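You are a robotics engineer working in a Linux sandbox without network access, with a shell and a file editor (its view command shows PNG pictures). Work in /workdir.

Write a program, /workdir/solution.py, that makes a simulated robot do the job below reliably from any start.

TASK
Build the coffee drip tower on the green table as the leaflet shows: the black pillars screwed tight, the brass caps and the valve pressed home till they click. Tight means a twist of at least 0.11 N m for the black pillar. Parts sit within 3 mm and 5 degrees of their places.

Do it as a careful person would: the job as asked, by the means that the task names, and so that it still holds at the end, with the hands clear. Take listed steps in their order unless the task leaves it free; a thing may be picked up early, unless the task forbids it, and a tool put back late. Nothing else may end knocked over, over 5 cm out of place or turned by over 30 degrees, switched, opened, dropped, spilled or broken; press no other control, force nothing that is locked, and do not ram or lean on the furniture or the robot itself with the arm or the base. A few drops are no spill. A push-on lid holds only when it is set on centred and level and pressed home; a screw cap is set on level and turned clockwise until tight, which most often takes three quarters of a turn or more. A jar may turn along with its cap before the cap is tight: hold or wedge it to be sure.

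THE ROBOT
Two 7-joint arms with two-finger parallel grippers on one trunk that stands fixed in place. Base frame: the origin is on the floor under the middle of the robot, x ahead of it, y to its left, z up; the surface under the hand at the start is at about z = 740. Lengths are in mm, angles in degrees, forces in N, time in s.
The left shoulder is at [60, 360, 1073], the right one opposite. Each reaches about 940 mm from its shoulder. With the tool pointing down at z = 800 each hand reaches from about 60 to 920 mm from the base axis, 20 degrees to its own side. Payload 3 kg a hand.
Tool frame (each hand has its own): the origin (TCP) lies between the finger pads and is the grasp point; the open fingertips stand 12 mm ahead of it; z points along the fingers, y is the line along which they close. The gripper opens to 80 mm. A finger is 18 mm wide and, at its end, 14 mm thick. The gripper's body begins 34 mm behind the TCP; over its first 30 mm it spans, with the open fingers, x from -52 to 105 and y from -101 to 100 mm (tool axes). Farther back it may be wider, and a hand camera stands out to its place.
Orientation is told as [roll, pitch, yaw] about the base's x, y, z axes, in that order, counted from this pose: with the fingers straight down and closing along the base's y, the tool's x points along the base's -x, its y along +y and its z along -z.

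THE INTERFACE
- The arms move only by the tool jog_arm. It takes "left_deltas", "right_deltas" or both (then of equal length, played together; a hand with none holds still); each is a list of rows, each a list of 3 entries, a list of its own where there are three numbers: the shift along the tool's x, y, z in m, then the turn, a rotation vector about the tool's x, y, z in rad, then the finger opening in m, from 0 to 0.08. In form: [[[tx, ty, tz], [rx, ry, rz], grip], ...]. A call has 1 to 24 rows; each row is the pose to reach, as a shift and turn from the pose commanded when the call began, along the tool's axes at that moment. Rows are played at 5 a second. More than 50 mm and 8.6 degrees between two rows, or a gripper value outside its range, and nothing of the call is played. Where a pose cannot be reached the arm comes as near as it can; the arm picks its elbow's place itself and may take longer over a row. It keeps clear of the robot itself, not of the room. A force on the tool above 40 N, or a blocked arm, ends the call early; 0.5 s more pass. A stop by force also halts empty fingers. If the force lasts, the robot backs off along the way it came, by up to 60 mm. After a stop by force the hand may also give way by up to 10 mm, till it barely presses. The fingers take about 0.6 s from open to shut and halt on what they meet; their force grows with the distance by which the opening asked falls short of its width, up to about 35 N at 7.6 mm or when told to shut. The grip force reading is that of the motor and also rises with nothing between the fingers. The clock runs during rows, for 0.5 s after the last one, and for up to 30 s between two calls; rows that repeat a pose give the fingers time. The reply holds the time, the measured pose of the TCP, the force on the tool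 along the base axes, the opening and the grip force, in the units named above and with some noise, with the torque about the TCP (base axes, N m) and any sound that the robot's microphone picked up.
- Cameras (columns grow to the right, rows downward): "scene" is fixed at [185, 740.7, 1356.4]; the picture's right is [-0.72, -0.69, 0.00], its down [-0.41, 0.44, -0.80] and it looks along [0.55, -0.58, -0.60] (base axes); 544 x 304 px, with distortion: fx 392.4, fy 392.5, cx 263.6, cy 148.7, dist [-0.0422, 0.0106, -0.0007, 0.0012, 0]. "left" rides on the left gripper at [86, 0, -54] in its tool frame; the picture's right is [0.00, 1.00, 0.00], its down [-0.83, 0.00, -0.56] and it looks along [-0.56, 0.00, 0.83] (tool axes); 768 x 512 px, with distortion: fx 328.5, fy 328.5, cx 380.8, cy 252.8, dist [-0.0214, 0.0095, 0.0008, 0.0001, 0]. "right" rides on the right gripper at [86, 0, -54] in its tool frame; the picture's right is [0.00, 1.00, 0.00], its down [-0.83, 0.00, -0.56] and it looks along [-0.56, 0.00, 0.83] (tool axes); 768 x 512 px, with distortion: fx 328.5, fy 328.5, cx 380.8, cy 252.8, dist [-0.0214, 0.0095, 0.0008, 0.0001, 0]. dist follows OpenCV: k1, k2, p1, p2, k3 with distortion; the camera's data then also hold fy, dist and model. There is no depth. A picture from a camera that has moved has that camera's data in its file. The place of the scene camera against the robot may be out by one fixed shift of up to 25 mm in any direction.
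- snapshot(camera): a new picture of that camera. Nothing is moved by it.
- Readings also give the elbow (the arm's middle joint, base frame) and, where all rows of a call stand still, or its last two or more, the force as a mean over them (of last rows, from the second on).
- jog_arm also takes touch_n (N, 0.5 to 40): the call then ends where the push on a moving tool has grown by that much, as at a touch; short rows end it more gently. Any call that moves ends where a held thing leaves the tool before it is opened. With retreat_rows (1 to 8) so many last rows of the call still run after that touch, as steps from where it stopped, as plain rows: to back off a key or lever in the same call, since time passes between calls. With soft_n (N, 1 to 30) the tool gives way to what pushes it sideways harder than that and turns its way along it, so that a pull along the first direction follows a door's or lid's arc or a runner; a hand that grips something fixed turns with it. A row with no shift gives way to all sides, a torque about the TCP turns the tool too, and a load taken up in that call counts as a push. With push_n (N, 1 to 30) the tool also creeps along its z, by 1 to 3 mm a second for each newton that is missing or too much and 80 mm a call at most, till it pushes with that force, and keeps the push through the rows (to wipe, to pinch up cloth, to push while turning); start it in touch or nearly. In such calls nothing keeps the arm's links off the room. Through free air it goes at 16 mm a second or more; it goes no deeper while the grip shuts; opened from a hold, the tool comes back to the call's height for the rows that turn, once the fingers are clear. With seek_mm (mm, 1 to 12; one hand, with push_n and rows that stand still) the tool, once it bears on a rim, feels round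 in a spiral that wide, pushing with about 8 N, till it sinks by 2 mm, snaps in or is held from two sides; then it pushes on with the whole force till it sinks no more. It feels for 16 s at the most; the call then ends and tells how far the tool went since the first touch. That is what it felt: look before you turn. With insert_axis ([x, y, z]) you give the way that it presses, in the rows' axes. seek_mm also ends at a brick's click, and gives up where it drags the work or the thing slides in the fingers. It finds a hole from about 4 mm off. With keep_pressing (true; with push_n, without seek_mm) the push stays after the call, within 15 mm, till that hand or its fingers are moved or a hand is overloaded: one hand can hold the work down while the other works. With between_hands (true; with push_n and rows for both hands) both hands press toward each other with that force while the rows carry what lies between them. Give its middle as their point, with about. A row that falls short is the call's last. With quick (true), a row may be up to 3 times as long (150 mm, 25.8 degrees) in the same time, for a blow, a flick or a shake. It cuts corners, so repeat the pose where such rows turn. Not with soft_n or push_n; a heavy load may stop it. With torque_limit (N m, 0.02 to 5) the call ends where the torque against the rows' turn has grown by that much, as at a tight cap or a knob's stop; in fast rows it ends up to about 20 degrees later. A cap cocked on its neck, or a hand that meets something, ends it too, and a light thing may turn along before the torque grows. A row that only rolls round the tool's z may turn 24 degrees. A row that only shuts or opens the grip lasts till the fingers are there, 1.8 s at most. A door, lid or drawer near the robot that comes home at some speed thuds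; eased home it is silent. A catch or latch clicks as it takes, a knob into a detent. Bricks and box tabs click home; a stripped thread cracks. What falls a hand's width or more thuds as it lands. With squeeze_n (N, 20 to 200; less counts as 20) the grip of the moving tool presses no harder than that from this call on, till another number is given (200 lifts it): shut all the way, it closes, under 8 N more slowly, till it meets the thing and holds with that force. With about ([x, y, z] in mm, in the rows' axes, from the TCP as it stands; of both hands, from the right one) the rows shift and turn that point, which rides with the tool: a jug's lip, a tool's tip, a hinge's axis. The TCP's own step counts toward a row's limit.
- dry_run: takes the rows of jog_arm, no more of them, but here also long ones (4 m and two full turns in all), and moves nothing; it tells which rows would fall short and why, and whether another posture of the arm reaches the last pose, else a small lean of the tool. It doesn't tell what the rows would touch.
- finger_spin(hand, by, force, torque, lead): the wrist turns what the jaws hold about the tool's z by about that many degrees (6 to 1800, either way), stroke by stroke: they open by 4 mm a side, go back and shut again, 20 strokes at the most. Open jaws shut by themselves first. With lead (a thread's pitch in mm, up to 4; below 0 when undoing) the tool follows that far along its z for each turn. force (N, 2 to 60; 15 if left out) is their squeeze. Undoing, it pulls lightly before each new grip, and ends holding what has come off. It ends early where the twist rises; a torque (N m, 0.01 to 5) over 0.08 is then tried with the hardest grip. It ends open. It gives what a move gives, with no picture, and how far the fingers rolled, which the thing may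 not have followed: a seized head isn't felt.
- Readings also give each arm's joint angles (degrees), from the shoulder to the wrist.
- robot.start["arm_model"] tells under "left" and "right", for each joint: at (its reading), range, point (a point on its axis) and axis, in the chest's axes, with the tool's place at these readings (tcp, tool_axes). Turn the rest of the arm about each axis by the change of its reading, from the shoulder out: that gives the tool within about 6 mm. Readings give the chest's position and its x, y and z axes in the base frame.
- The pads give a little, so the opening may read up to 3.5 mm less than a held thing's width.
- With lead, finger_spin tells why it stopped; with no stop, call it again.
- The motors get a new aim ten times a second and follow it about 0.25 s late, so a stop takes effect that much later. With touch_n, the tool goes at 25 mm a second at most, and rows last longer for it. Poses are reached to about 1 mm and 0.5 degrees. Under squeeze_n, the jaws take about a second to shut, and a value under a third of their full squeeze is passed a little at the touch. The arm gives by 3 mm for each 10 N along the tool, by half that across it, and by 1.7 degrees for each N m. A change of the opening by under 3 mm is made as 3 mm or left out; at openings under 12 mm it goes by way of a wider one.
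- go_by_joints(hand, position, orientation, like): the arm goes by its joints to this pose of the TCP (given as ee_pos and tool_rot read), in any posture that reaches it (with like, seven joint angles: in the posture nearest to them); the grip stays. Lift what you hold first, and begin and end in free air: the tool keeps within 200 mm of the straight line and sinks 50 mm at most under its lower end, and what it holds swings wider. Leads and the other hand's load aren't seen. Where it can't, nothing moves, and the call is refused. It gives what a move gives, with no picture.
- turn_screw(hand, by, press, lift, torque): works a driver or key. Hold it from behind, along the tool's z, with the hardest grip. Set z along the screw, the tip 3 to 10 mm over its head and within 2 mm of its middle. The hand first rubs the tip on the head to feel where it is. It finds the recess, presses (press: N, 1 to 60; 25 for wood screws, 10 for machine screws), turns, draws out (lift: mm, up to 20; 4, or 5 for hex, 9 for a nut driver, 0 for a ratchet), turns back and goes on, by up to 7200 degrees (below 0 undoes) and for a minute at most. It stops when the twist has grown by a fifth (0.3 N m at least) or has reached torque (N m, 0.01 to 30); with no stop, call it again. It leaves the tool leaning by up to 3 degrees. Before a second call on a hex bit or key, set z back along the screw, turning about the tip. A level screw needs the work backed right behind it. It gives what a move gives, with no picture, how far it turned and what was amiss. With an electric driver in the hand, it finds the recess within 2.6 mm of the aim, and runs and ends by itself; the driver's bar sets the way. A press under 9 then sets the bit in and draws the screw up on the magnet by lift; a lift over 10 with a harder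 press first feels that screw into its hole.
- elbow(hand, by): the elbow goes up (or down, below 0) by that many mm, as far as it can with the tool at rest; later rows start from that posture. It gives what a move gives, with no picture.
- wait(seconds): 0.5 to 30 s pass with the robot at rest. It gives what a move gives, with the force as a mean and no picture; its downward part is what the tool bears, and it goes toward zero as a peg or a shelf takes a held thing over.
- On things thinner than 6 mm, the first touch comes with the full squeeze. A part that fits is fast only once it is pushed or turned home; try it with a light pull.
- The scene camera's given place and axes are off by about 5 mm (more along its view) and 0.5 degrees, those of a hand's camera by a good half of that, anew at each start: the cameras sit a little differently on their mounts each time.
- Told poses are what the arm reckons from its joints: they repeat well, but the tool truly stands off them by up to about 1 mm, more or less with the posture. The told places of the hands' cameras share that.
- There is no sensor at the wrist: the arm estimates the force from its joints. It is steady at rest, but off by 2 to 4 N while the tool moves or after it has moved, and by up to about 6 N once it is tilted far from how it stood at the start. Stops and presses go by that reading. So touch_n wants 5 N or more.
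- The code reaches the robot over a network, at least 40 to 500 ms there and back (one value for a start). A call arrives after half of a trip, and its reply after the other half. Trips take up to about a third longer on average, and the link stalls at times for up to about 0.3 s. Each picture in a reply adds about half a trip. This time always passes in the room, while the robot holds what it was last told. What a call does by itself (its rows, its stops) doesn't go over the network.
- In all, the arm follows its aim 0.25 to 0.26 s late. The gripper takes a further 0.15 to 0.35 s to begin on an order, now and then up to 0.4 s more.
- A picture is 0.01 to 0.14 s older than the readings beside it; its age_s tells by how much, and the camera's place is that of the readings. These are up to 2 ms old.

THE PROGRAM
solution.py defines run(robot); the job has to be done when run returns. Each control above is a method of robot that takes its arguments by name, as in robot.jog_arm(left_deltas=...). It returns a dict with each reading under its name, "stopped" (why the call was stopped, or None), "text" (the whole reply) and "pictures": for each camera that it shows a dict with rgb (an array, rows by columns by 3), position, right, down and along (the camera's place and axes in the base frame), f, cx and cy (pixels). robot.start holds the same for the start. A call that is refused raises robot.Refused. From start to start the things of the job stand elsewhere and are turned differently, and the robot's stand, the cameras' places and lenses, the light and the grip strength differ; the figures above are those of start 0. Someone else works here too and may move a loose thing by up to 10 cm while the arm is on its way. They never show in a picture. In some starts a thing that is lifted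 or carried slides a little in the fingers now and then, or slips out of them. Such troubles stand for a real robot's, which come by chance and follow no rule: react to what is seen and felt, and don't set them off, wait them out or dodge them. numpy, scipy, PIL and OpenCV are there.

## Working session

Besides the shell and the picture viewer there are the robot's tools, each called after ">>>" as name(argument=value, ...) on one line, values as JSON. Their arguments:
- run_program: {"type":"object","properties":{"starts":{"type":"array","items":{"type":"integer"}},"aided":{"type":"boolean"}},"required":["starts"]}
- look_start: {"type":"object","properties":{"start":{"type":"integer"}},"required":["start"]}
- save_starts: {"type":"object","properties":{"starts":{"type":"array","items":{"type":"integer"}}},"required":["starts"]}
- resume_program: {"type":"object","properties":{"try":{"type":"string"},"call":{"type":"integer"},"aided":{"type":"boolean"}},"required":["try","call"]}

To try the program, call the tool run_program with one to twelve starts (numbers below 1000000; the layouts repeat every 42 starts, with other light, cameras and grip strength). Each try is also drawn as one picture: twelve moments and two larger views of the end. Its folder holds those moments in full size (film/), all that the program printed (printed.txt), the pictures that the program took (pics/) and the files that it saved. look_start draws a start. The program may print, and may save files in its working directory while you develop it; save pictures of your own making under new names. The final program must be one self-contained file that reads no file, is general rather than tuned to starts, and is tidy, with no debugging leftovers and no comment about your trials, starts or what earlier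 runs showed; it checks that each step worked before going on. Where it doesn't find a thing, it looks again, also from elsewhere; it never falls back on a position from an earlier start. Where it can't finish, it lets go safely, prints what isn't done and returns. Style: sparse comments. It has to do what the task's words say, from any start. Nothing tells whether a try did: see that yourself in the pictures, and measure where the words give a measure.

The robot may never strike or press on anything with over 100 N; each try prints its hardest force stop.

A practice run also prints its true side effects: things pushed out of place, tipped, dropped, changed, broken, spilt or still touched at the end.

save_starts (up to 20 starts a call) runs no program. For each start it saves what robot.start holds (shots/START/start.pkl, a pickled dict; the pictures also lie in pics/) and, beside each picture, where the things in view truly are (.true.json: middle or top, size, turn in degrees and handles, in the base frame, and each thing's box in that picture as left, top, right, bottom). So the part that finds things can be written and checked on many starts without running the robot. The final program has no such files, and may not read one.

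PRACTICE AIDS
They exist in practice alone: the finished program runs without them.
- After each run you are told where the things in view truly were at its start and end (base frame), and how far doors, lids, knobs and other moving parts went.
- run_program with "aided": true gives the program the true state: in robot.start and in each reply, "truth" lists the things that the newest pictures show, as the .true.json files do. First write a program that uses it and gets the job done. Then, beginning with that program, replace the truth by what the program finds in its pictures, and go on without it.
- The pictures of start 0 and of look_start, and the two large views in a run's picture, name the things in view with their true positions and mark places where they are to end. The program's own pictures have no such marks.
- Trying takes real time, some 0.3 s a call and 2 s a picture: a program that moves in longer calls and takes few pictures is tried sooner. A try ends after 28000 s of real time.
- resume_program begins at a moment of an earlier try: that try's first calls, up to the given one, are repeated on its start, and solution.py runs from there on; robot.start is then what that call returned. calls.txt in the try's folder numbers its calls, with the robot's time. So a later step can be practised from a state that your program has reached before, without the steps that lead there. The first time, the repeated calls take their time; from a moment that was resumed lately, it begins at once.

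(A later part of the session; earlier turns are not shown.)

```bash
cd /workdir && cat src/10_head.py src/20_vision.py src/25_parts.py
```

```text
"""Builds the coffee drip tower. Lengths are in mm and angles in degrees, base frame, unless said otherwise."""
import collections
import itertools
import math

import cv2
import numpy as np
from scipy.optimize import least_squares
from scipy.spatial.transform import Rotation

HANDS = ("left", "right")
TABLE = 740.0
X, Y, Z = np.eye(3)
DOWN = np.diag([-1.0, 1.0, -1.0])
LENS = np.array([86.2, 0.0, -54.1])
GAZE = np.array([-0.562, 0.0, 0.827])
MOUNT = np.array([Y, np.cross(GAZE, Y), GAZE]).T


class Trouble(Exception):
    """A step did not work."""


def unit(v):
    v = np.asarray(v, float)
    return v / np.maximum(np.linalg.norm(v, axis=-1, keepdims=True), 1e-9)


def dist(a, b):
    return float(np.linalg.norm(np.asarray(a, float) - b))


def turn(vector):
    return Rotation.from_rotvec(vector, degrees=True).as_matrix()


def turn_of(matrix):
    return Rotation.from_matrix(matrix).as_rotvec(degrees=True)


def heading(angle):
    return np.array([math.cos(math.radians(angle)), math.sin(math.radians(angle)), 0.0])


def bearing(v):
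    return math.degrees(math.atan2(v[1], v[0]))


def wrap(angle, period=360.0):
    return (angle + period / 2) % period - period / 2


def angle_between(a, b):
    return math.degrees(math.acos(float(np.clip(unit(a) @ unit(b), -1, 1))))


def tool(yaw, lean=0.0):
    """Fingers down, camera looking toward yaw; a lean swings the fingertips that way."""
    return turn(Z * yaw) @ turn(Y * -lean) @ DOWN


class Pose:
    def __init__(self, p, R=None):
        self.p = np.array(p, float)
        self.R = np.eye(3) if R is None else np.array(R, float)

    def __matmul__(self, other):
        return Pose(self.p + self.R @ other.p, self.R @ other.R)

    def __call__(self, points):
        return np.asarray(points, float) @ self.R.T + self.p

    def inv(self):
        return Pose(-self.R.T @ self.p, self.R.T)

    def shifted(self, by):
        return Pose(self.p + by, self.R)

    @property
    def axis(self):
        return self.R[:, 2]

    @property
    def yaw(self):
        return bearing(self.R[:, 0])


def upright(p, yaw=0.0):
    return Pose(p, turn(Z * yaw))


# ---------------------------------------------------------------- pictures

class View:
    """A hand camera's picture; fix is the camera's true pose in the frame of its told pose."""

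    def __init__(self, picture, gap, fix):
        self.rgb = np.ascontiguousarray(picture["rgb"], np.uint8)
        u, _, vt = np.linalg.svd(np.array([picture[k] for k in ("right", "down", "along")], float).T)
        self.told = Pose(picture["position"], u @ vt)
        self.K = np.array([[picture["f"], 0, picture["cx"]], [0, picture.get("fy", picture["f"]), picture["cy"]], [0, 0, 1]])
        self.lens = np.array(picture.get("dist", np.zeros(5)), float)
        self.tool = self.told @ Pose(LENS, MOUNT).inv()
        self.gap = gap
        self.correct(fix)
        self._clear = self._tensor = self._colours = None

    def correct(self, fix):
        self.cam = self.told @ fix

    def forget_fingers(self):
        self._clear = None

    def project(self, points):
        q = (np.asarray(points, float) - self.cam.p) @ self.cam.R
        depth = np.maximum(q[..., 2], 1.0)
        x, y = np.clip(q[..., 0] / depth, -3, 3), np.clip(q[..., 1] / depth, -3, 3)
        k1, k2, p1, p2, k3 = self.lens
        r = x * x + y * y
        radial = 1 + r * (k1 + r * (k2 + r * k3))
        u = self.K[0, 0] * (x * radial + 2 * p1 * x * y + p2 * (r + 2 * x * x)) + self.K[0, 2]
        v = self.K[1, 1] * (y * radial + p1 * (r + 2 * y * y) + 2 * p2 * x * y) + self.K[1, 2]
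        return np.where(q[..., 2:] > 1, np.stack([u, v], -1), -1e3)

    def rays(self, pixels):
        flat = cv2.undistortPoints(np.asarray(pixels, float).reshape(-1, 1, 2), self.K, self.lens)[:, 0]
        return unit(np.c_[flat, np.ones(len(flat))]) @ self.cam.R.T

    def on_plane(self, pixels, z):
        rays = self.rays(pixels)
        return self.cam.p + rays * ((z - self.cam.p[2]) / np.minimum(rays[:, 2:], -1e-3))

    @property
    def clear(self):
        """1 where the hand's own fingers do not hide the scene."""
        if self._clear is None:
            mask = np.ones(self.rgb.shape[:2], np.uint8)
            for side in (-1, 1):
                for near, far in zip(FINGER, FINGER[1:]):
                    corners = [(x * w, side * (self.gap / 2 + y), z) for z, w, *ys in (near, far) for y in ys for x in (-1, 1)]
                    cv2.fillConvexPoly(mask, cv2.convexHull(self.project(self.tool(corners)).astype(np.int32)), 0)
            mask[int(self.project(self.tool([17, 0, -34]))[1]):] = 0
            self._clear = cv2.erode(mask, np.ones((9, 9), np.uint8), borderValue=0)
        return self._clear

    def pick(self, image, pixels):
        h, w = image.shape[:2]
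        cols, rows = np.rint(pixels[..., 0]).astype(int), np.rint(pixels[..., 1]).astype(int)
        return image[np.clip(rows, 0, h - 1), np.clip(cols, 0, w - 1)]

    def sees(self, pixels):
        return self.pick(self.clear, pixels) > 0

    def colour(self, pixels):
        """Logarithms of red over green, blue over green and brightness, each as against the table's."""
        if self._colours is None:
            r, g, b = cv2.split(np.log(cv2.GaussianBlur(self.rgb.astype(np.float32), (0, 0), 0.9) + 8))
            image = np.dstack([r - g, b - g, (r + g + b) / 3])
            green = image[(r - g < -0.04) & (b - g < -0.03) & (self.clear > 0)]
            self._colours = image - (np.median(green, 0) if len(green) > 3000 else (-0.16, -0.18, 5.0))
        return self.pick(self._colours, pixels)

    def edge(self, pixels, normals):
        """Strength, 0 to 1, of colour edges that run across these normals; pixels is (n, m, 2), normals (n, 2)."""
        if self._tensor is None:
            image = np.log(cv2.GaussianBlur(self.rgb.astype(np.float32), (0, 0), 0.8) + 30)
            grey = image.mean(2, keepdims=True)
            image = np.concatenate([grey, 1.2 * (image - grey)], 2)
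            gx, gy = (cv2.Scharr(image, -1, a, 1 - a) / 32 for a in (1, 0))
            self._tensor = np.dstack([(gx * gx).sum(2), (gx * gy).sum(2), (gy * gy).sum(2)])
        maps = pixels.astype(np.float32)
        t = cv2.remap(self._tensor, maps[..., 0], maps[..., 1], cv2.INTER_CUBIC)
        nx, ny = normals[:, :1], normals[:, 1:]
        across = np.maximum(t[..., 0] * nx * nx + 2 * t[..., 1] * nx * ny + t[..., 2] * ny * ny, 0)
        along = np.maximum(t[..., 0] + t[..., 2] - across, 0)
        strength = np.maximum(np.sqrt(across) - 0.8 * np.sqrt(along), 0)
        return strength / (strength + 0.025)


# z, half width, and inner and outer face beyond the half gap
FINGER = ((12.5, 9, 0, 14), (-5, 9.5, 0, 14), (-6, 9.5, 7, 15), (-22, 10.5, 12, 26), (-35, 11, 10, 26))


# ---------------------------------------------------------------- outlines of the parts

class Outline:
    """Sharp edges, plus the flanks of round pieces, whose outline depends on the eye."""

    def __init__(self):
        self.points, self.tangents, self.facing, self.averted = (np.zeros((0, 3)) for _ in range(4))
        self.flanks = np.zeros((0, 5))
        self.domes = []

    def _add(self, points, tangents, facing, averted=0.0):
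        """The points show where the face with normal facing is in view and the one with normal averted is not."""
        self.points = np.vstack([self.points, points])
        self.tangents = np.vstack([self.tangents, np.broadcast_to(tangents, points.shape)])
        self.facing = np.vstack([self.facing, np.broadcast_to(facing, points.shape)])
        self.averted = np.vstack([self.averted, np.broadcast_to(averted, points.shape)])
        return self

    def circle(self, r, z, side=0, up=0, at=(0, 0), arc=(0, 360)):
        """side and up give the normal of the face that has to be in view: outward (or inward, below 0) and along z."""
        count = max(4, int(math.radians(arc[1] - arc[0]) * r ** 0.6 * 1.3))
        a = np.radians(arc[0] + (np.arange(count) + 0.5) / count * (arc[1] - arc[0]))
        out = np.stack([np.cos(a), np.sin(a), 0 * a], 1)
        return self._add(out * r + [*at, z], np.cross(Z, out), out * side + Z * up)

    def line(self, a, b, facing=0.0, step=4, averted=0.0):
        count = max(2, int(dist(a, b) / step))
        return self._add(np.linspace(a, b, 2 * count + 1)[1::2], unit(np.subtract(b, a)), facing, averted)

    def crease(self, a, b, face, other):
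        """An edge between two faces that counts only as a part of the silhouette."""
        return self.line(a, b, face, averted=other).line(a, b, other, averted=face)

    def dome(self, r, z):
        self.domes.append((r, Z * z))
        return self

    def flank(self, r, z0, z1, r1=None, at=(0, 0), step=3):
        r1 = r if r1 is None else r1
        share = np.linspace(0, 1, 2 * max(2, int((z1 - z0) / step)) + 1)[1::2]
        rows = [(*at, z0 + (z1 - z0) * s, r + (r1 - r) * s, (r1 - r) / (z1 - z0)) for s in share]
        self.flanks = np.vstack([self.flanks, rows])
        return self

    def join(self, other, pose):
        self._add(pose(other.points), *(v @ pose.R.T for v in (other.tangents, other.facing, other.averted)))
        self.domes += [(r, pose(centre)) for r, centre in other.domes]
        self.flanks = np.vstack([self.flanks, np.c_[pose(other.flanks[:, :3]), other.flanks[:, 3:]]])
        return self

    def seen_from(self, eye):
        sight = unit(eye - self.points)
        shown = ((np.sum(self.facing * sight, 1) > 0.02) | ~self.facing.any(1)) & (np.sum(self.averted * sight, 1) <= 0.02)
        points, tangents = [self.points[shown]], [self.tangents[shown]]
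        for r, centre in self.domes:
            to_eye = unit(eye - centre)
            across = unit(np.cross(to_eye, Z + 1e-6 * X))
            a = np.linspace(0, 2 * math.pi, 36, endpoint=False)[:, None]
            out = np.cos(a) * across + np.sin(a) * np.cross(to_eye, across)
            out = out[out[:, 2] > 0]
            points.append(centre + r * out)
            tangents.append(np.cross(to_eye, out))
        to_eye = eye - self.flanks[:, :3]
        reach = (self.flanks[:, 3] + self.flanks[:, 4] * to_eye[:, 2]) / np.maximum(np.hypot(*to_eye[:, :2].T), 1e-6)
        flanks, to_eye, reach = (a[abs(reach) < 0.95] for a in (self.flanks, to_eye, reach))
        for side in (-1, 1):
            a = np.arctan2(to_eye[:, 1], to_eye[:, 0]) + side * np.arccos(reach)
            out = np.stack([np.cos(a), np.sin(a), 0 * a], 1)
            points.append(flanks[:, :3] + out * flanks[:, 3:4])
            tangents.append(unit(Z + out * flanks[:, 4:]))
        return np.vstack(points), np.vstack(tangents)


class Screen:
    """Tells which points lie behind solid pieces, given as pairs of a kind and its pose."""

    def __init__(self, things):
        self.things = [(kind.solids, pose.inv()) for kind, pose in things]

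    def __call__(self, eye, points):
        hidden = np.zeros(len(points), bool)
        for solids, back in self.things:
            start = back(points)[:, None]
            run = back(eye) - start
            flat = start[..., :2] - solids[:, :2]
            a, b = (run[..., :2] ** 2).sum(-1) + 1e-9, (flat * run[..., :2]).sum(-1)
            root = np.sqrt(np.maximum(b * b - a * ((flat ** 2).sum(-1) - (solids[:, 2] - 0.9) ** 2), 0))
            rise = np.where(abs(run[..., 2]) < 1e-6, 1e-6, run[..., 2])
            low, high = (solids[:, 3] + 0.5 - start[..., 2]) / rise, (solids[:, 4] - 0.7 - start[..., 2]) / rise
            enter = np.maximum(np.maximum((-b - root) / a, np.minimum(low, high)), 0)
            leave = np.minimum(np.minimum((-b + root) / a, np.maximum(low, high)), 1)
            hidden |= (leave > enter).any(1)
        return hidden


def trace(view, outline, pose, hidden=None):
    """The outline's points in view: in the part's frame, as pixels, and the outline's normals there."""
    points, tangents = outline.seen_from(pose.inv()(view.cam.p))
    pixels = view.project(pose(points))
    run = view.project(pose(points + 0.5 * tangents)) - pixels
    keep = view.sees(pixels) & (np.linalg.norm(run, axis=1) > 0.03)
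    if hidden is not None:
        keep &= ~hidden(view.cam.p, pose(points))
    return points[keep], pixels[keep], unit(run[keep][:, ::-1] * [1, -1])


def match(views, outline, pose, shifts=np.zeros((1, 3)), hidden=None):
    """Mean edge strength along the outline, for each shift of the part."""
    total, count = np.zeros(len(shifts)), 0
    for view in views:
        points, _, normals = trace(view, outline, pose, hidden)
        if len(points):
            pixels = view.project(pose(points)[:, None] + shifts)
            total += (view.edge(pixels, normals) * view.sees(pixels)).sum(0)
            count += len(points)
    return total / max(count, 16)


def edge_targets(view, outline, pose, width, hidden=None):
    """For each outline point, the nearest strong edge along its normal, and a weight."""
    points, pixels, normals = trace(view, outline, pose, hidden)
    if not len(points):
        return points, normals, np.zeros(0), np.zeros(0)
    steps = np.arange(-width - 0.5, width + 0.51, 0.25)
    strength = view.edge(pixels[:, None] + normals[:, None] * steps[:, None], normals)
    inner = strength[:, 1:-1]
    peaks = inner * ((inner >= strength[:, :-2]) & (inner > strength[:, 2:])) * np.exp(-0.5 * (steps[1:-1] / (1.2 * width)) ** 2)
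    best = peaks.argmax(1) + 1
    near = np.clip(best[:, None] + np.arange(-3, 4), 0, len(steps) - 1)
    raw = np.take_along_axis(strength / (1.0001 - strength), near, 1)
    raw = np.maximum(raw - 0.7 * raw[:, 3:4], 0) + 1e-9
    offset = (raw * steps[near]).sum(1) / raw.sum(1)
    weight = np.clip((peaks.max(1) - 0.15) / 0.4, 0, 1)
    return points, normals, np.sum(pixels * normals, 1) + offset, weight


def settle(misfit, x, weight, spread, scale):
    """Robust least squares with a weak pull of each unknown toward zero."""
    x, pull = np.array(x, float), np.diag(1 / np.asarray(spread, float) ** 2)
    for _ in range(4):
        r = misfit(x)
        J = np.stack([(misfit(x + 0.01 * e) - r) / 0.01 for e in np.eye(len(x))], 1)
        w = weight / (1 + (r / scale) ** 2)
        x = x - np.linalg.solve(J.T @ (J * w[:, None]) + pull, J.T @ (w * r) + pull @ x)
    return x


def refine(views, outline, placed, spread, hidden=None, widths=(3, 2, 1.5, 1.5)):
    """Fits the pose placed(x), from x = 0, to the edges in the views."""
    x = np.zeros(len(spread))
    for width in widths:
        data = [(view, *edge_targets(view, outline, placed(x), width, hidden)) for view in views]

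        def misfit(y):
            pose = placed(y)
            return np.concatenate([np.sum(v.project(pose(p)) * n, 1) - goal for v, p, n, goal, _ in data])

        x = settle(misfit, x, np.concatenate([d[4] for d in data]), spread, 0.35 * width)
    return placed(x)


def grid(reach, step, a=X, b=Y):
    ticks = np.arange(-int(reach / step), int(reach / step) + 1) * step
    return (ticks[:, None, None] * a + ticks[None, :, None] * b).reshape(-1, 3)


def locate(views, outline, guess, reach, yaws=(0,), step=1.0, hidden=None):
    """Finds a part that rests like guess within reach of it; gives its pose and how well it matches."""
    shifts = grid(reach, step)
    turned = [Pose(guess.p, turn(Z * yaw) @ guess.R) for yaw in yaws]
    scores = np.array([match(views, outline, pose, shifts, hidden) for pose in turned])
    i, j = np.unravel_index(scores.argmax(), scores.shape)
    start = turned[i].shifted(shifts[j])
    pose = refine(views, outline, lambda x: Pose(start.p + [x[0], x[1], 0], turn(Z * x[2]) @ start.R),
                  (5, 5, 10 if len(yaws) > 1 else 1e-3), hidden)
    return pose, float(match(views, outline, pose, hidden=hidden)[0])


def ring_outline():
    lobe = Outline().circle(4.6, 10, at=(58, 0)).circle(13.2, 10, at=(58, 0), arc=(-80, 80)).circle(40.8, 10, arc=(26, 94))
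    for side in (-1, 1):
        lobe.line([39, side * 16.2, 10], [58, side * 13.4, 10])
    ring = Outline().circle(23.5, 10)
    for k in range(3):
        ring.join(lobe, upright([0, 0, 0], 120 * k))
    return ring


def base_outline():
    base = Outline().circle(77.5, 21.4, side=-1).circle(34.6, 28.2).circle(38.1, 28.2)
    for x, y in POSTS:
        base.flank(3, 24, 33, at=(x, y)).circle(3, 34, side=-1, at=(x, y))
    return base


def pin_outline(top):
    return Outline().flank(3.8, 101, top - 3, step=1.5).circle(3.2, top - 0.8, side=-1).circle(3.8, 100, side=1)


def black_outline():
    pillar = pin_outline(124)
    for k in range(6):
        a, b, face = heading(60 * k - 30) * 10.9, heading(60 * k + 30) * 10.9, heading(60 * k)
        pillar.line(a + Z * 100, b + Z * 100, -face, 2).line(a, b, face, 2)
        pillar.crease(a, a + Z * 100, heading(60 * k - 60), face)
    return pillar


def cap_outline():
    cap = Outline().flank(8, 0.5, 12.5, step=1).circle(8, 0).circle(4.2, 0, up=-1)
    return cap.dome(8, 12)


class Kind:
    """solids are (x, y, radius, from z, to z); the fingers close on width with their tips at height tip."""

    def __init__(self, name, outline, solids, width=0, tip=0, period=0):
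        self.name, self.outline, self.width, self.tip, self.period = name, outline, width, tip, period
        self.solids = np.array([s if len(s) == 5 else (0, 0, *s) for s in solids], float)
        self.radius = float((np.hypot(*self.solids[:, :2].T) + self.solids[:, 2]).max())
        self.height = float(self.solids[:, 4].max())
        self.skin = np.vstack([cylinder_skin(*s) for s in self.solids])


def cylinder_skin(x, y, r, z0, z1):
    levels = [(r, z) for z in np.linspace(z0, z1, 2 + int((z1 - z0) / 14))] + [(s, z1) for s in np.arange(r - 12, 0, -12)]
    return np.array([heading(a) * s + [x, y, z] for s, z in levels for a in np.linspace(0, 360, 6 + int(s * 0.6), endpoint=False)])


POSTS = np.array([heading(120 * k)[:2] * 58 for k in range(3)])
BASE = Kind("base", base_outline(), [(78, 0, 21.4), (38, 21, 23)] + [(x, y, 3, 23, 34) for x, y in POSTS], period=120)
BLACK = Kind("black pillar", black_outline(), [(10.2, 0, 100), (3.8, 100, 124)], 19, 85, 60)
BEECH = Kind("beech pillar", pin_outline(119).flank(10.4, 1, 99).circle(10.4, 100).circle(10.4, 0, side=1),
             [(10.4, 0, 100), (3.8, 100, 119)], 21, 84)
RING = Kind("walnut ring", ring_outline(),
            [(40.8, 0, 10)] + [(x * s, y * s, r, 0, 10) for x, y in POSTS for s, r in ((1, 13.2), (0.75, 15))], 19.3, 1.5, 120)
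CARAFE = Kind("carafe", Outline().circle(23.8, 68.2).circle(21, 68.2).circle(24, 48.2, side=1).circle(24, 61.8, side=1)
              .flank(32.3, 3, 13).flank(32.3, 16, 44, 25).circle(31.7, 3, side=1).flank(24, 49, 66),
              [(32, 0, 16), (28, 16, 32), (24, 32, 68)], 48, 57)
GLASS = Kind("grounds glass", Outline().circle(27.9, 68.2).circle(24.9, 68.2).circle(27.9, 56, side=1).circle(27.9, 66, side=1)
             .circle(27.9, 56, side=-1).flank(27.9, 14, 66), [(22, 0, 12), (28, 12, 68)], 56, 52)
TANK = Kind("drip tank", Outline().circle(27.9, 78.1).circle(25, 78.1).flank(27.9, 14, 76).circle(27.9, 34, side=1)
            .circle(27.9, 64, side=1), [(22, 0, 12), (28, 12, 78)], 56, 62)
FILTER = Kind("stem filter", Outline().circle(17.6, 3.2, side=-1).circle(17.6, 0, side=1).flank(6.2, 40, 51, step=1.5)
              .circle(6.1, 52, side=-1).circle(6.2, 39, side=1).flank(1.9, 12, 36), [(18, 0, 3), (2, 3, 39), (6.2, 39, 53)], 12.4, 46)
SPREADER = Kind("drip spreader", Outline().circle(28, 16.5).circle(25.7, 16.5).flank(28, 7, 15).circle(28, 6.9, side=1),
                [(23, 0, 7), (28, 7, 16.5)], 56, 8.5)
COVER = Kind("tank cover", Outline().circle(27.7, 16.7, side=-1).circle(7.2, 17.2).flank(27.9, 8, 15).circle(27.8, 7.2, side=1),
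             [(23, 0, 7), (28, 7, 17)], 56, 8.5)
VALVE = Kind("drip valve", Outline().flank(5.8, 93, 111, step=1.5).circle(5.8, 92, side=1).circle(4.3, 114.4, side=-1)
             .flank(2.1, 20, 90).circle(9, 14), [(7, 0, 10), (9, 10, 14), (2.1, 14, 92), (5.8, 92, 115)], 11.6, 96)
CAP = Kind("brass cap", cap_outline(), [(8, 0, 15), (5.5, 15, 19)], 16)
```

```bash
cd /workdir && cat src/27_finding.py src/28_reach.py src/30_arm.py
```

```text
# ---------------------------------------------------------------- finding things on the table

COLOURS = {
    "table": ((-0.06, -0.05, -0.75), (0.06, 0.05, 0.35)),
    "wood": ((0.28, -0.18, -1.4), (0.62, 0.16, -0.1)),
    "beech": ((0.3, -0.45, -1.0), (0.56, -0.15, 0.3)),
    "black": ((-0.1, -0.1, -4.0), (0.35, 0.35, -0.95)),
    "amber": ((0.4, -0.9, -1.5), (1.0, -0.05, -0.1)),
    "blue": ((-0.6, 0.28, -1.2), (-0.08, 0.9, 0.0)),
    "red": ((0.6, -0.3, -1.4), (2.0, 0.3, 0.1)),
    "steel": ((0.07, 0.07, -0.9), (0.27, 0.27, 0.6)),
    "glass": ((0.025, 0.025, -0.3), (0.22, 0.22, 0.6)),
    "brass": ((0.17, -1.5, -1.3), (0.52, -0.3, 0.6)),
}


def votes(views, points, colour):
    """In how many views each point has that colour, and how many show it."""
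    low, high = COLOURS[colour]
    yes, shown = np.zeros(points.shape[:-1]), np.zeros(points.shape[:-1])
    for view in views:
        pixels = view.project(points)
        seen, found = view.sees(pixels), view.colour(pixels)
        yes += seen & (found > low).all(-1) & (found < high).all(-1)
        shown += seen
    return yes, shown


def share_of(views, points, colour):
    yes, shown = votes(views, points, colour)
    return yes / np.maximum(shown, 1)


def scan(views, outline, rest, spots, hidden=None):
    """How well a part, resting like rest does at the origin, matches at each spot; and how many views show it."""
    total, count = np.zeros(len(spots)), np.zeros(len(spots))
    tiles = np.unique(np.floor(spots[:, :2] / 64), axis=0, return_inverse=True)[1].ravel()
    for tile in range(tiles.max() + 1 if len(spots) else 0):
        members = np.flatnonzero(tiles == tile)
        middle = spots[members].mean(0)
        pose = rest.shifted(middle)
        for view in views:
            points, _, normals = trace(view, outline, pose, hidden)
            if len(points) > 12:
                every = np.linspace(0, len(points) - 1, min(len(points), 44)).astype(int)
                pixels = view.project(pose(points[every])[:, None] + (spots[members] - middle))
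                seen = view.sees(pixels)
                total[members] += (view.edge(pixels, normals[every]) * seen).mean(0)
                count[members] += seen.mean(0)
    return total / np.maximum(count, 1), count


def peaks(spots, scores, apart, most):
    found, scores = [], scores.copy()
    while len(found) < most and len(scores) and scores.max() > 0:
        found.append(spots[scores.argmax()])
        scores[np.linalg.norm(spots - found[-1], axis=1) < apart] = 0
    return found


def table_grid(middle, reach, step):
    return grid(reach, step) + [middle[0], middle[1], TABLE]


def find_base(views, middle, reach):
    spots = table_grid(middle, reach, 4)
    spots = spots[share_of(views, spots + Z * 23, "wood") > 0.5]
    scores, _ = scan(views, BASE.outline, upright(np.zeros(3)), spots)
    found = [locate(views, BASE.outline, upright(p), 6, np.arange(-60, 60, 3), 1.5) for p in peaks(spots, scores, 30, 3)]
    return max(found, key=lambda item: item[1], default=(None, 0.0))


def calibrate(views, base):
    """Fits the camera's place on its hand, and the base's pose, to views of the base from several sides."""
    def fitted_alone(view):
        pose, _ = locate([view], BASE.outline, base, 12, (-3, 0, 3), 1.5)
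        return refine([view], BASE.outline, lambda x: Pose(pose.p + x[:3], turn(Z * x[3]) @ pose.R), (5, 5, 5, 2), widths=(5, 4, 3, 2))

    def misfit(y):
        fix, pose = unpacked(y)
        for view in views:
            view.correct(fix)
        return np.concatenate([np.sum(v.project(pose(p)) * n, 1) - goal for v, (p, n, goal, _) in zip(views, data)])

    def unpacked(y):
        return Pose(y[:3], turn(y[3:6])), upright(base.p + [y[6], y[7], 0], base.yaw + y[8])

    x, poses = np.zeros(9), [fitted_alone(view) for view in views]
    for width, scale in ((2, 3), (2.5, 1), (1.5, 0.5), (1.5, 0.4)):
        data = [edge_targets(view, BASE.outline, pose, width) for view, pose in zip(views, poses)]
        x = settle(misfit, x, np.concatenate([d[3] for d in data]), (5, 5, 5, 0.4, 0.4, 0.4, 10, 10, 5), scale)
        misfit(x)
        for view in views:
            view.forget_fingers()
        poses = [unpacked(x)[1]] * len(views)
    return unpacked(x)


# ---------------------------------------------------------------- reach and clearance

SHOULDER = {"left": np.array([60.0, 360.0, 1073.0]), "right": np.array([60.0, -360.0, 1073.0])}
UPPER_ARM, FOREARM, WRIST_OFFSET, HAND_LENGTH = 326.6, 392.8, 88.0, 207.0
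FOREARM_KINK = math.atan2(82.5, 384)


def cross(a, b):
    return np.array([a[1] * b[2] - a[2] * b[1], a[2] * b[0] - a[0] * b[2], a[0] * b[1] - a[1] * b[0]])


def direction(v):
    return v / max(math.sqrt(v @ v), 1e-9)


class Posture:
    """The arm with its elbow up and its tool at pose."""

    def __init__(self, hand, pose):
        shoulder, z = SHOULDER[hand], pose.axis
        self.knuckle = pose.p - HAND_LENGTH * z
        forearm = direction((self.knuckle - shoulder) * [1, 1, 0]) + 0.2 * Z
        for _ in range(5):
            out = direction(forearm - (forearm @ z) * z)
            self.wrist = self.knuckle - WRIST_OFFSET * out
            self.span = math.sqrt((self.wrist - shoulder) @ (self.wrist - shoulder))
            along = (self.wrist - shoulder) / self.span
            up = direction(Z - along[2] * along)
            foot = min((UPPER_ARM ** 2 - FOREARM ** 2 + self.span ** 2) / (2 * self.span), UPPER_ARM)
            self.elbow = shoulder + foot * along + math.sqrt(max(UPPER_ARM ** 2 - foot ** 2, 0)) * up
            bone, side = direction(self.wrist - self.elbow), cross(up, along)
            forearm = bone * math.cos(FOREARM_KINK) + cross(side, bone) * math.sin(FOREARM_KINK)
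        self.forearm, self.hinge = forearm, direction(cross(forearm, z))
        self.bend = math.degrees(math.acos(max(-1, min(1, forearm @ z))))
        self.roll = math.degrees(math.acos(max(-1, min(1, self.hinge @ side))))
        spin = math.degrees(math.atan2(pose.R[:, 1] @ -out, pose.R[:, 0] @ -out))
        self.spin = wrap(spin * (1 if hand == "right" else -1) - 45) + 45

    @property
    def feasible(self):
        return 250 < self.span < 716 and 14 < self.bend < 160 and self.roll < 115 and -108 < self.spin < 197

    @property
    def strain(self):
        return (max(self.span - 670, 0) / 25) ** 2 + (max(30 - self.bend, 0) / 12) ** 2 + (self.roll / 70) ** 2 \
            + (self.spin / 110) ** 2 + (max(330 - self.span, 0) / 50) ** 2

    def links(self, pose):
        """Capsules round the wrist and forearm: two ends and a radius."""
        return ((pose.p - 145 * pose.axis, self.knuckle - 10 * pose.axis, 50), (self.knuckle, self.wrist, 50),
                (self.wrist - 70 * self.hinge, self.wrist + 70 * self.hinge, 54),
                (self.wrist, self.wrist - 250 * self.forearm, 62), (self.wrist - 250 * self.forearm, self.elbow, 75))


def hand_boxes(gap):
    """The hand in its tool frame: lower and upper corners. The first four are the fingers."""
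    h = gap / 2
    boxes = [((-9, h, -5), (9, h + 15, 12)), ((-9, -h - 15, -5), (9, -h, 12)),
             ((-10.5, h + 5, -34), (10.5, h + 26, -5)), ((-10.5, -h - 26, -34), (10.5, -h - 5, -5)),
             ((-19, -102, -100), (19, 102, -34)), ((-32, -50, -105), (32, 50, -75)), ((-52, -21, -82), (-28, 21, -41)),
             ((73, -16, -84), (109, 16, -45)), ((19, -6, -95), (73, 6, -66)), ((-80, -80, -160), (80, 80, -104))]
    return np.array(boxes, float)


CORNERS = np.array(list(itertools.product((0, 1), repeat=3)))


class Room:
    """Everything to keep clear of, as points, above the table."""

    def __init__(self, points):
        self.points = points

    def gaps(self, pose, boxes):
        """The distance of each box from the nearest obstacle or the table."""
        corners = boxes[:, CORNERS, np.arange(3)]
        gaps = (corners @ pose.R[2]).min(1) + pose.p[2] - TABLE
        near = self.points - pose.p
        near = near[np.einsum("ij,ij->i", near, near) < 215 ** 2] @ pose.R
        if len(near):
            outside = np.maximum(np.maximum(boxes[:, None, 0] - near, near - boxes[:, None, 1]), 0)
            gaps = np.minimum(gaps, np.sqrt(np.einsum("ijk,ijk->ij", outside, outside).min(1)))
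        return gaps

    def arm_gap(self, pose, posture):
        links = posture.links(pose)
        high = self.points[self.points[:, 2] > min(min(a[2], b[2]) - r for a, b, r in links) - 40]
        gap = 40.0
        for a, b, r in links if len(high) else ():
            share = np.clip((high - a) @ (b - a) / ((b - a) @ (b - a)), 0, 1)
            off = high - a - share[:, None] * (b - a)
            gap = min(gap, math.sqrt(np.einsum("ij,ij->i", off, off).min()) - r)
        return gap


# ---------------------------------------------------------------- the arms

def between(a, b, share):
    return Pose(a.p + (b.p - a.p) * share, a.R @ turn(turn_of(a.R.T @ b.R) * share))


def steps_to(a, b, shift=40.0, twist=7.5):
    turning = turn_of(a.R.T @ b.R)
    count = max(1, math.ceil(dist(a.p, b.p) / shift), math.ceil(np.linalg.norm(turning) / twist))
    shares = np.arange(1, count + 1)[:, None] / count
    return [Pose(p, a.R @ R) for p, R in zip(a.p + (b.p - a.p) * shares, turn(turning * shares))]


class Arm:
    def __init__(self, robot, name, state):
        self.robot, self.name, self.state = robot, name, state
        self.opening = min(80.0, self.gap)
        self.fix = Pose(np.zeros(3))
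        self.part = self.hold = None
        self.heard = ""

    @property
    def pose(self):
        rpy = Rotation.from_euler("xyz", self.state[self.name + "_tool_rot"], degrees=True)
        return Pose(self.state[self.name + "_ee_pos"], rpy.as_matrix() @ DOWN)

    @property
    def gap(self):
        return float(self.state[self.name + "_finger_gap"])

    @property
    def force(self):
        return np.array(self.state[self.name + "_ft_force"], float)

    @property
    def boxes(self):
        return hand_boxes(self.gap) if self.part is None else loaded_boxes(self.part.kind, self.hold)

    def call(self, control, **arguments):
        reply = getattr(self.robot, control)(**arguments)
        self.state.update(reply)
        self.heard += "".join(line for line in reply["text"].splitlines() if line.startswith("heard"))
        return reply

    def rows(self, poses):
        back = self.pose.inv()
        moves = [back @ pose for pose in poses]
        return [[(m.p / 1000).tolist(), np.radians(turn_of(m.R)).tolist(), self.opening / 1000] for m in moves]

    def jog(self, poses, **options):
        return self.call("jog_arm", **{self.name + "_deltas": self.rows(poses)}, **options)

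    def move(self, *stations, shift=40.0, **options):
        """Goes through the stations in straight lines, easing in and out of each; gives why it stopped, if it did."""
        poses = []
        for a, b in zip((self.pose, *stations), stations):
            steps = steps_to(a, b, shift)
            if len(steps) > 2 and shift > 10:
                steps = [between(a, steps[0], 0.4), *steps[:-1], between(steps[-2], b, 0.6), b]
            poses += steps + [b] * (b is not stations[-1])
        for i in range(0, len(poses), 24):
            stopped = self.jog(poses[i:i + 24], **options)["stopped"]
            if stopped:
                return stopped
        return None

    def reaches(self, *poses):
        reply = self.robot.dry_run(**{self.name + "_deltas": self.rows(poses)})
        return "short" not in reply["text"]

    def grip(self, opening, **options):
        self.opening = float(np.clip(opening, 0, 80))
        self.jog([self.pose] * 2, **options)

    def look(self):
        return View(self.robot.snapshot(camera=self.name)["pictures"][self.name], self.gap, self.fix)
```

```bash
cd /workdir && cat src/40_plan.py; sed -n 1,260p src/50_job.py
```

```text
# ---------------------------------------------------------------- planning

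def loaded_boxes(kind, hold):
    skin = hold(kind.skin)
    return np.concatenate([hand_boxes(kind.width), [[skin.min(0), skin.max(0)]]])


def clearance(room, hand, pose, boxes):
    """The least gap round hand, load and arm; below 0 out of reach."""
    posture = Posture(hand, pose)
    return min(room.gaps(pose, boxes).min(), room.arm_gap(pose, posture) + 5) if posture.feasible else -1.0


def facing_out(hand, p):
    return tool(bearing(p - SHOULDER[hand]))


def within_reach(hand, pose):
    """The pose, drawn level toward the middle of the arm's range as far as need be."""
    for _ in range(40):
        posture = Posture(hand, pose)
        if posture.feasible and posture.strain < 3:
            break
        pose = pose.shifted(unit((SHOULDER[hand] + X * 450 - pose.p) * [1, 1, 0]) * 15)
    return pose


def route(room, hand, start, goal, boxes):
    """The shortest clear way from a family of ways over and round things, as a list of stations."""
    ends = [(pose.p, min(clearance(room, hand, pose, boxes), 25) - 1.5) for pose in (start, goal)]
    known = {}

    def passable(a, b):
        if (a, b) not in known:
            known[a, b] = all(clearance(room, hand, pose, boxes) >= min([22] + [gap + 0.2 * dist(p, pose.p) for p, gap in ends])
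                              for pose in steps_to(a, b, 16, 6)[::-1])
        return known[a, b]

    def refuges(pose):
        inward = unit((SHOULDER[hand] - pose.p) * [1, 1, 0])
        spots = [(pose.p + Z * up + inward * pull, pull) for up in (0, 50, 110, 180, 270, 370) for pull in (0, 70, 150, 280)]
        found = [Pose(p, pose.R) for p, pull in spots[1:] if pull < 200]
        found += [Pose(p, facing_out(hand, p)) for p, pull in spots[1:]]
        return [pose] + [spot for spot in found if spot.p[2] < 1260 and clearance(room, hand, spot, boxes) >= 22]

    def effort(a, b):
        return dist(a.p, b.p) + 2.5 * math.degrees(math.acos(np.clip((np.sum(a.R * b.R) - 1) / 2, -1, 1))) + 40 * (a is not b)

    ways = sorted(itertools.product(refuges(start), refuges(goal)), key=lambda w: effort(start, w[0]) + effort(*w) + effort(w[1], goal))
    for a, b in ways:
        if (a is start or passable(start, a)) and (b is goal or passable(b, goal)) and passable(a, b):
            return [a] * (a is not start) + [b] * (b is not goal) + [goal]
    return None


def hold_on(kind, lean, side=0):
    """An upright part's pose in the frame of a tool that holds it; side is for the rings, which are held by their wall."""
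    s, c = abs(math.sin(math.radians(lean))), math.cos(math.radians(lean))
    R = tool(30 if kind is BLACK else 0, lean)
    grasp = Pose(Z * (kind.tip + 12 * c + 9 * s) - R[:, 2] * [3.5, 3.5, 0], R)
    if kind is RING:
        grasp = upright(heading(60) * 31.4, 60 + 90 * side) @ grasp
    return grasp.inv()


def hold_lying(part, lean, end):
    """The same for a part on its side; the camera looks toward its top (end 1) or its foot (end -1)."""
    kind = part.kind
    s, c = abs(math.sin(math.radians(lean))), math.cos(math.radians(lean))
    R = tool(bearing(end * part.pose.axis), lean)
    spot = part.pose(Z * (15 if kind is CAP else kind.tip + 6))
    p = spot - 3.5 * R[:, 2]
    p[2] = max(p[2], part.floor + 1.2 + 12 * c + 9 * s)
    return Pose(p, R).inv() @ part.pose


def awkwardness(room, hand, pose, gap, approach):
    """The cost of working at pose and of coming there along approach; infinite where that can't be done."""
    boxes, cost, least = hand_boxes(gap), 0.0, 40.0
    for share in np.linspace(0, 1, 2 + int(np.linalg.norm(approach) / 25)):
        spot = pose.shifted(approach * share)
        posture = Posture(hand, spot)
        if not posture.feasible:
            return math.inf
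        gaps = room.gaps(spot, boxes)
        if gaps[:4].min() < 0.9 or gaps[4:].min() < 2.5:
            return math.inf
        least = min(least, gaps[:4].min() + 6, gaps[4:].min(), room.arm_gap(spot, posture))
        if least < 2.5:
            return math.inf
        cost = max(cost, posture.strain)
    return cost + 30 / least


# ---------------------------------------------------------------- the job

PARK = {"left": Pose([430, 500, 1100], tool(0)), "right": Pose([430, -500, 1100], tool(0))}
NUDGES = [np.zeros(3), np.zeros(3)] + [heading(a) * r for r in (1.2, 2.2) for a in (0, 180, 90, 270)]


class Part:
    def __init__(self, kind, pose, floor=TABLE):
        self.kind, self.pose, self.floor = kind, pose, floor

    @property
    def lying(self):
        return self.pose.axis[2] < 0.7


class Step:
    """A part's place on the base; it engages over the last entry mm, guided by the parts of these steps."""

    def __init__(self, kind, z, entry, guides, post=None):
        self.kind, self.entry, self.guides = kind, entry, guides
        self.seat = upright([*((0, 0) if post is None else POSTS[post]), z])
        self.rise = {CARAFE: 130, FILTER: 80, VALVE: 90, CAP: 25}.get(kind, entry + 35)
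        self.done = False


def leaflet():
    base = Step(BASE, 0, 0, [])
    base.done = True
    black = [Step(BLACK, 23, 11, [base], k) for k in range(3)]
    carafe = Step(CARAFE, 23, 6, [base] + black)
    low = Step(RING, 123, 24, black)
    glass = Step(GLASS, 115, 18, [low])
    inside = [Step(FILTER, 119, 9, [glass]), Step(SPREADER, 176, 7, [glass])]
    beech = [Step(BEECH, 133, 14, [low, black[k]], k) for k in range(3)]
    high = Step(RING, 233, 19, beech)
    caps = [Step(CAP, 243, 9, [beech[k]], k) for k in range(3)]
    tank = Step(TANK, 225, 18, [high])
    valve = Step(VALVE, 216, 12, [tank])
    return [base, *black, carafe, low, glass, *inside, *beech, high, *caps, tank, valve, Step(COVER, 296, 38, [tank, valve])]


def outline_of(steps):
    outline = Outline()
    for step in steps:
        outline.join(step.kind.outline, step.seat)
    return outline


def alike(pose, period):
    return [pose @ upright([0, 0, 0], a) for a in range(0, 360, period or 15)]


def holds(part, to_place):
    """The holds worth trying, each with a cost."""
    kind = part.kind
    if part.lying and to_place:
        return [(hold_lying(part, lean, 1), (lean + 40) / 5) for lean in (-40, -34, -28)]
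    if part.lying:
        return [(hold_lying(part, lean, end), (lean / 15) ** 2) for lean in (0, 12, -12, 24, -24, -36) for end in (1, -1)]
    leans = (0,) if kind in (BLACK, FILTER) and to_place else (0, 6, 12, -10, 20, -20, 28, -30, -38)
    return [(hold_on(kind, lean, side), (lean / 15) ** 2) for lean in leans for side in ((1, -1) if kind is RING else (0,))]


Transfer = collections.namedtuple("Transfer", "cost hand part hold start end")


def cost_of(transfer):
    return transfer.cost


class Job:
    def __init__(self, robot):
        state = dict(robot.start)
        self.arms = {name: Arm(robot, name, state) for name in HANDS}
        self.steps = leaflet()
        self.base = None
        self.loose = []
        self.clutter = np.zeros((0, 3))

    def things(self, without=None):
        tower = [(step.kind, self.base @ step.seat) for step in self.steps if step.done and self.base]
        return tower + [(part.kind, part.pose) for part in self.loose if part is not without]

    def room(self, without=None):
        return Room(np.vstack([self.clutter] + [pose(kind.skin) for kind, pose in self.things(without)]))

    def screen(self, arm, view, near, without=None):
        things = [(kind, pose) for kind, pose in self.things(without) if dist(pose.p[:2], near[:2]) < 190]
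        return Screen(things + ([(arm.part.kind, view.tool @ arm.hold)] if arm.part else []))

    def travel(self, arm, goal):
        for other in self.arms.values():
            if other is not arm and goal is not PARK[arm.name] and dist(other.pose.p, PARK[other.name].p) > 30:
                self.travel(other, PARK[other.name])
        way = route(self.room(), arm.name, arm.pose, goal, arm.boxes)
        if way is None:
            raise Trouble("no clear way for the " + arm.name + " arm")
        stopped = arm.move(*way)
        if stopped or dist(arm.pose.p, goal.p) > 6 or np.linalg.norm(turn_of(arm.pose.R.T @ goal.R)) > 3:
            raise Trouble("the " + arm.name + " arm did not get there: " + (stopped or "out of reach"))

    def look_from(self, arm, pose):
        self.travel(arm, within_reach(arm.name, pose))
        return arm.look()

    def first_looks(self, pictures):
        views = [View(pictures[hand], arm.gap, arm.fix) for hand, arm in self.arms.items()]
        self.base, score = find_base(views, (650, 50), 450)
        views = []
        for arm, (x, y) in itertools.product(self.arms.values(), ((450, 200), (600, 0))):
            arm.opening = 80
            if score < 0.55:
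                views.append(self.look_from(arm, Pose([x, y if arm.name == "left" else -y, 1080], tool(0, -10))))
                self.base, score = find_base(views, (650, 50), 450)
        if score < 0.4:
            raise Trouble("the base was not found")

    def look_round(self, arm):
        """Views of the arm's half of the table; also calibrates its camera on the base."""
        side, centre = 1 if arm.name == "left" else -1, self.base.p * [1, 1, 0]
        wide = [self.look_from(arm, Pose(centre + [x, side * y, 1030], tool(0, lean)))
                for x, y, lean in ((-150, 300, -18), (30, 290, -8), (40, 70, -12), (-150, 70, -18))]
        yaws = [bearing(centre - SHOULDER[arm.name]) + side * a for a in (75, 0, -85)]
        close = [self.look_from(arm, Pose(centre - heading(yaw) * 35 + Z * 915, tool(yaw))) for yaw in yaws]
        arm.fix, self.base = calibrate(close + wide[2:], self.base)
        for view in wide:
            view.correct(arm.fix)
        return wide + close

    def easiest(self, room, hand, poses, hold, gap, rise):
        back = hold.inv()
        return min(((awkwardness(room, hand, pose @ back, gap, Z * rise), pose) for pose in poses), key=lambda option: option[0])

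    def ways_in(self, step, part, room):
        """For each hand and hold that can bring the part into its place: the cost, hand, hold and the part's last pose."""
        kind = step.kind
        seats = alike((self.base @ step.seat).shifted(Z * 22 * (kind is FILTER)), 120 if kind is RING else 0)
        ways = []
        for hand, (hold, cost) in itertools.product(HANDS, holds(part, True)):
            put, end = self.easiest(room, hand, seats, hold, kind.width + (3 if kind is FILTER else 8), step.rise)
            ways.append((cost + put, hand, hold, end))
        return sorted(ways, key=lambda way: way[0])

    def transfer(self, part, ways, room):
        """The best of these ways, counting the effort to take the part."""
        best = Transfer(math.inf, None, part, None, None, None)
        starts = [part.pose] if part.lying else alike(part.pose, part.kind.period)
        for cost, hand, hold, end in ways:
            if cost < best.cost:
                pick, start = self.easiest(room, hand, starts, hold, part.kind.width + 16, 60)
                best = min(best, Transfer(cost + pick, hand, part, hold, start, end), key=cost_of)
        return best

    def free_spots(self, room, kind):
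        """Places on the table near the robot with most room round them."""
        spots = np.array([p for p in grid(400, 30) + [520, 0, TABLE] if 440 < p[0] < 700 and self.is_table(p)])
        gaps = np.array([np.hypot(*(room.points[:, :2] - p[:2]).T).min() for p in spots])
        chosen = []
        for i in np.argsort(-np.minimum(gaps, 150) + 0.15 * np.hypot(*(spots - [540, 0, 0])[:, :2].T)):
            if gaps[i] > kind.radius + 25 and all(dist(spots[i], p) > 100 for p in chosen):
                chosen.append(spots[i])
        return chosen[:5]

    def is_table(self, p):
        return p[1] > -270

    def staging(self, step, part):
        """A transfer of the part to a spot on the table from where it can be brought into its place."""
        room, kind = self.room(part), part.kind
        rests = [Part(kind, Pose(spot + Z * (part.pose.p[2] - part.floor), turn(Z * yaw) @ part.pose.R))
                 for spot in self.free_spots(room, kind) for yaw in (range(0, 360, 30) if part.lying else (0,))]
        ways = self.ways_in(step, part, room)
        onward = sorted((self.transfer(rest, ways, room) for rest in rests), key=cost_of)
        best = Transfer(math.inf, None, part, None, None, None)
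        for second in onward[:8]:
            if second.cost < best.cost:
                ends = [second.part.pose] if part.lying else alike(second.part.pose, 120 if kind is RING else 0)
                ways = []
                for hand, (hold, cost) in itertools.product(HANDS, holds(part, False)):
                    put, end = self.easiest(room, hand, ends, hold, kind.width + 8, 50)
                    ways.append((second.cost + cost + put, hand, hold, end))
                best = min(best, self.transfer(part, ways, room), key=cost_of)
        return best

    def plan(self, step):
        """The next transfer for this step, and whether it ends in the part's place."""
        parts = [part for part in self.loose if part.kind is step.kind]
        direct = min((self.transfer(part, self.ways_in(step, part, self.room(part)), self.room(part)) for part in parts), key=cost_of)
        if direct.cost < 14:
            return direct, True
        staged = min((self.staging(step, part) for part in parts), key=cost_of)
        if min(direct.cost, staged.cost) == math.inf:
            raise Trouble("no way to take and place the " + step.kind.name)
        return (direct, True) if direct.cost < staged.cost + 3 else (staged, False)

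    def take(self, arm, part, hold):
        kind = part.kind
        arm.opening = kind.width + 16
        self.travel(arm, (part.pose @ hold.inv()).shifted(Z * 60))
        view = arm.look()
        yaws = np.arange(-12, 13, 3) if kind.period or part.lying else (0,)
        pose, score = locate([view], kind.outline, part.pose, 7, yaws, hidden=self.screen(arm, view, part.pose.p, part))
        if score < 0.35:
            raise Trouble("the " + kind.name + " is not where it was")
        part.pose = pose
        grasp = pose @ hold.inv()
        if arm.move(grasp.shifted(Z * 35)) or arm.move(grasp, shift=5, touch_n=9):
            arm.move(grasp.shifted(Z * 60))
            raise Trouble("the fingers met something on the way to the " + kind.name)
        arm.grip(0)
        if abs(arm.gap - kind.width + 1) > 3:
            arm.grip(kind.width + 16)
            arm.move(grasp.shifted(Z * 60))
            raise Trouble("the fingers missed the " + kind.name)
        self.loose.remove(part)
        arm.part, arm.hold = part, arm.pose.inv() @ pose
        arm.move(arm.pose.shifted(Z * 20), shift=6)
        arm.move(arm.pose.shifted(Z * 40))

    def check_hold(self, arm, view):
        """Measures how the part sits in the fingers."""
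        kind = arm.part.kind
        if arm.gap < kind.width - 5:
            raise Trouble("the " + kind.name + " slipped out")
        start = view.tool @ arm.hold
        pose = refine([view], kind.outline, lambda x: view.tool @ Pose(x[:3], turn(x[3:])) @ arm.hold,
                      (0.5, 0.2, 0.3, 0.3, 0.7, 0.5 if kind.period or kind is CAP else 1e-3))
        arm.hold = view.tool.inv() @ pose
        return float(match([view], kind.outline, pose)[0])

    def check_tower(self, arm, view, step):
        """Finds the tower again and gives the step's place."""
        hidden = self.screen(arm, view, self.base.p)
        self.base, score = locate([view], outline_of(s for s in self.steps if s.done), self.base, 5, np.arange(-4, 5, 2), hidden=hidden)
        guides = refine([view], outline_of(step.guides), lambda x: self.base @ upright([x[0], x[1], 0], x[2]),
                        (0.5, 0.5, 0.4 if step.kind is RING else 1e-3), self.screen(arm, view, self.base.p), (2.5, 1.5, 1.5))
        return guides @ step.seat

    def insert(self, arm, step, end):
        """Lowers the held part into its place, turned as in end."""
        spin = round((end.yaw - self.base.yaw) / 5) * 5
        self.travel(arm, (end @ arm.hold.inv()).shifted(Z * step.rise))
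        for nudge in NUDGES:
            view = arm.look()
            self.check_hold(arm, view)
            goal = (self.check_tower(arm, view, step) @ upright([0, 0, 0], spin) @ arm.hold.inv()).shifted(nudge)
            arm.move(Pose([*goal.p[:2], arm.pose.p[2]], goal.R))
            if not arm.move(goal.shifted(Z * (step.entry + 4)), shift=5, touch_n=8):
                arm.move(goal.shifted(Z * -10), shift=1.3, touch_n=6)
            short = arm.pose.p[2] - goal.p[2]
            if short < {BLACK: 6.5, CAP: 7, VALVE: 7}.get(step.kind, 3):
                return short
            arm.move(arm.pose.shifted(Z * (step.rise - short)), shift=10)
        raise Trouble("the " + step.kind.name + " does not go into its place")

    def release(self, arm, rise):
        kind = arm.part.kind
        arm.grip(kind.width + (3 if kind is FILTER else 8))
        arm.part = arm.hold = None
        arm.move(arm.pose.shifted(Z * 25), shift=8)
```

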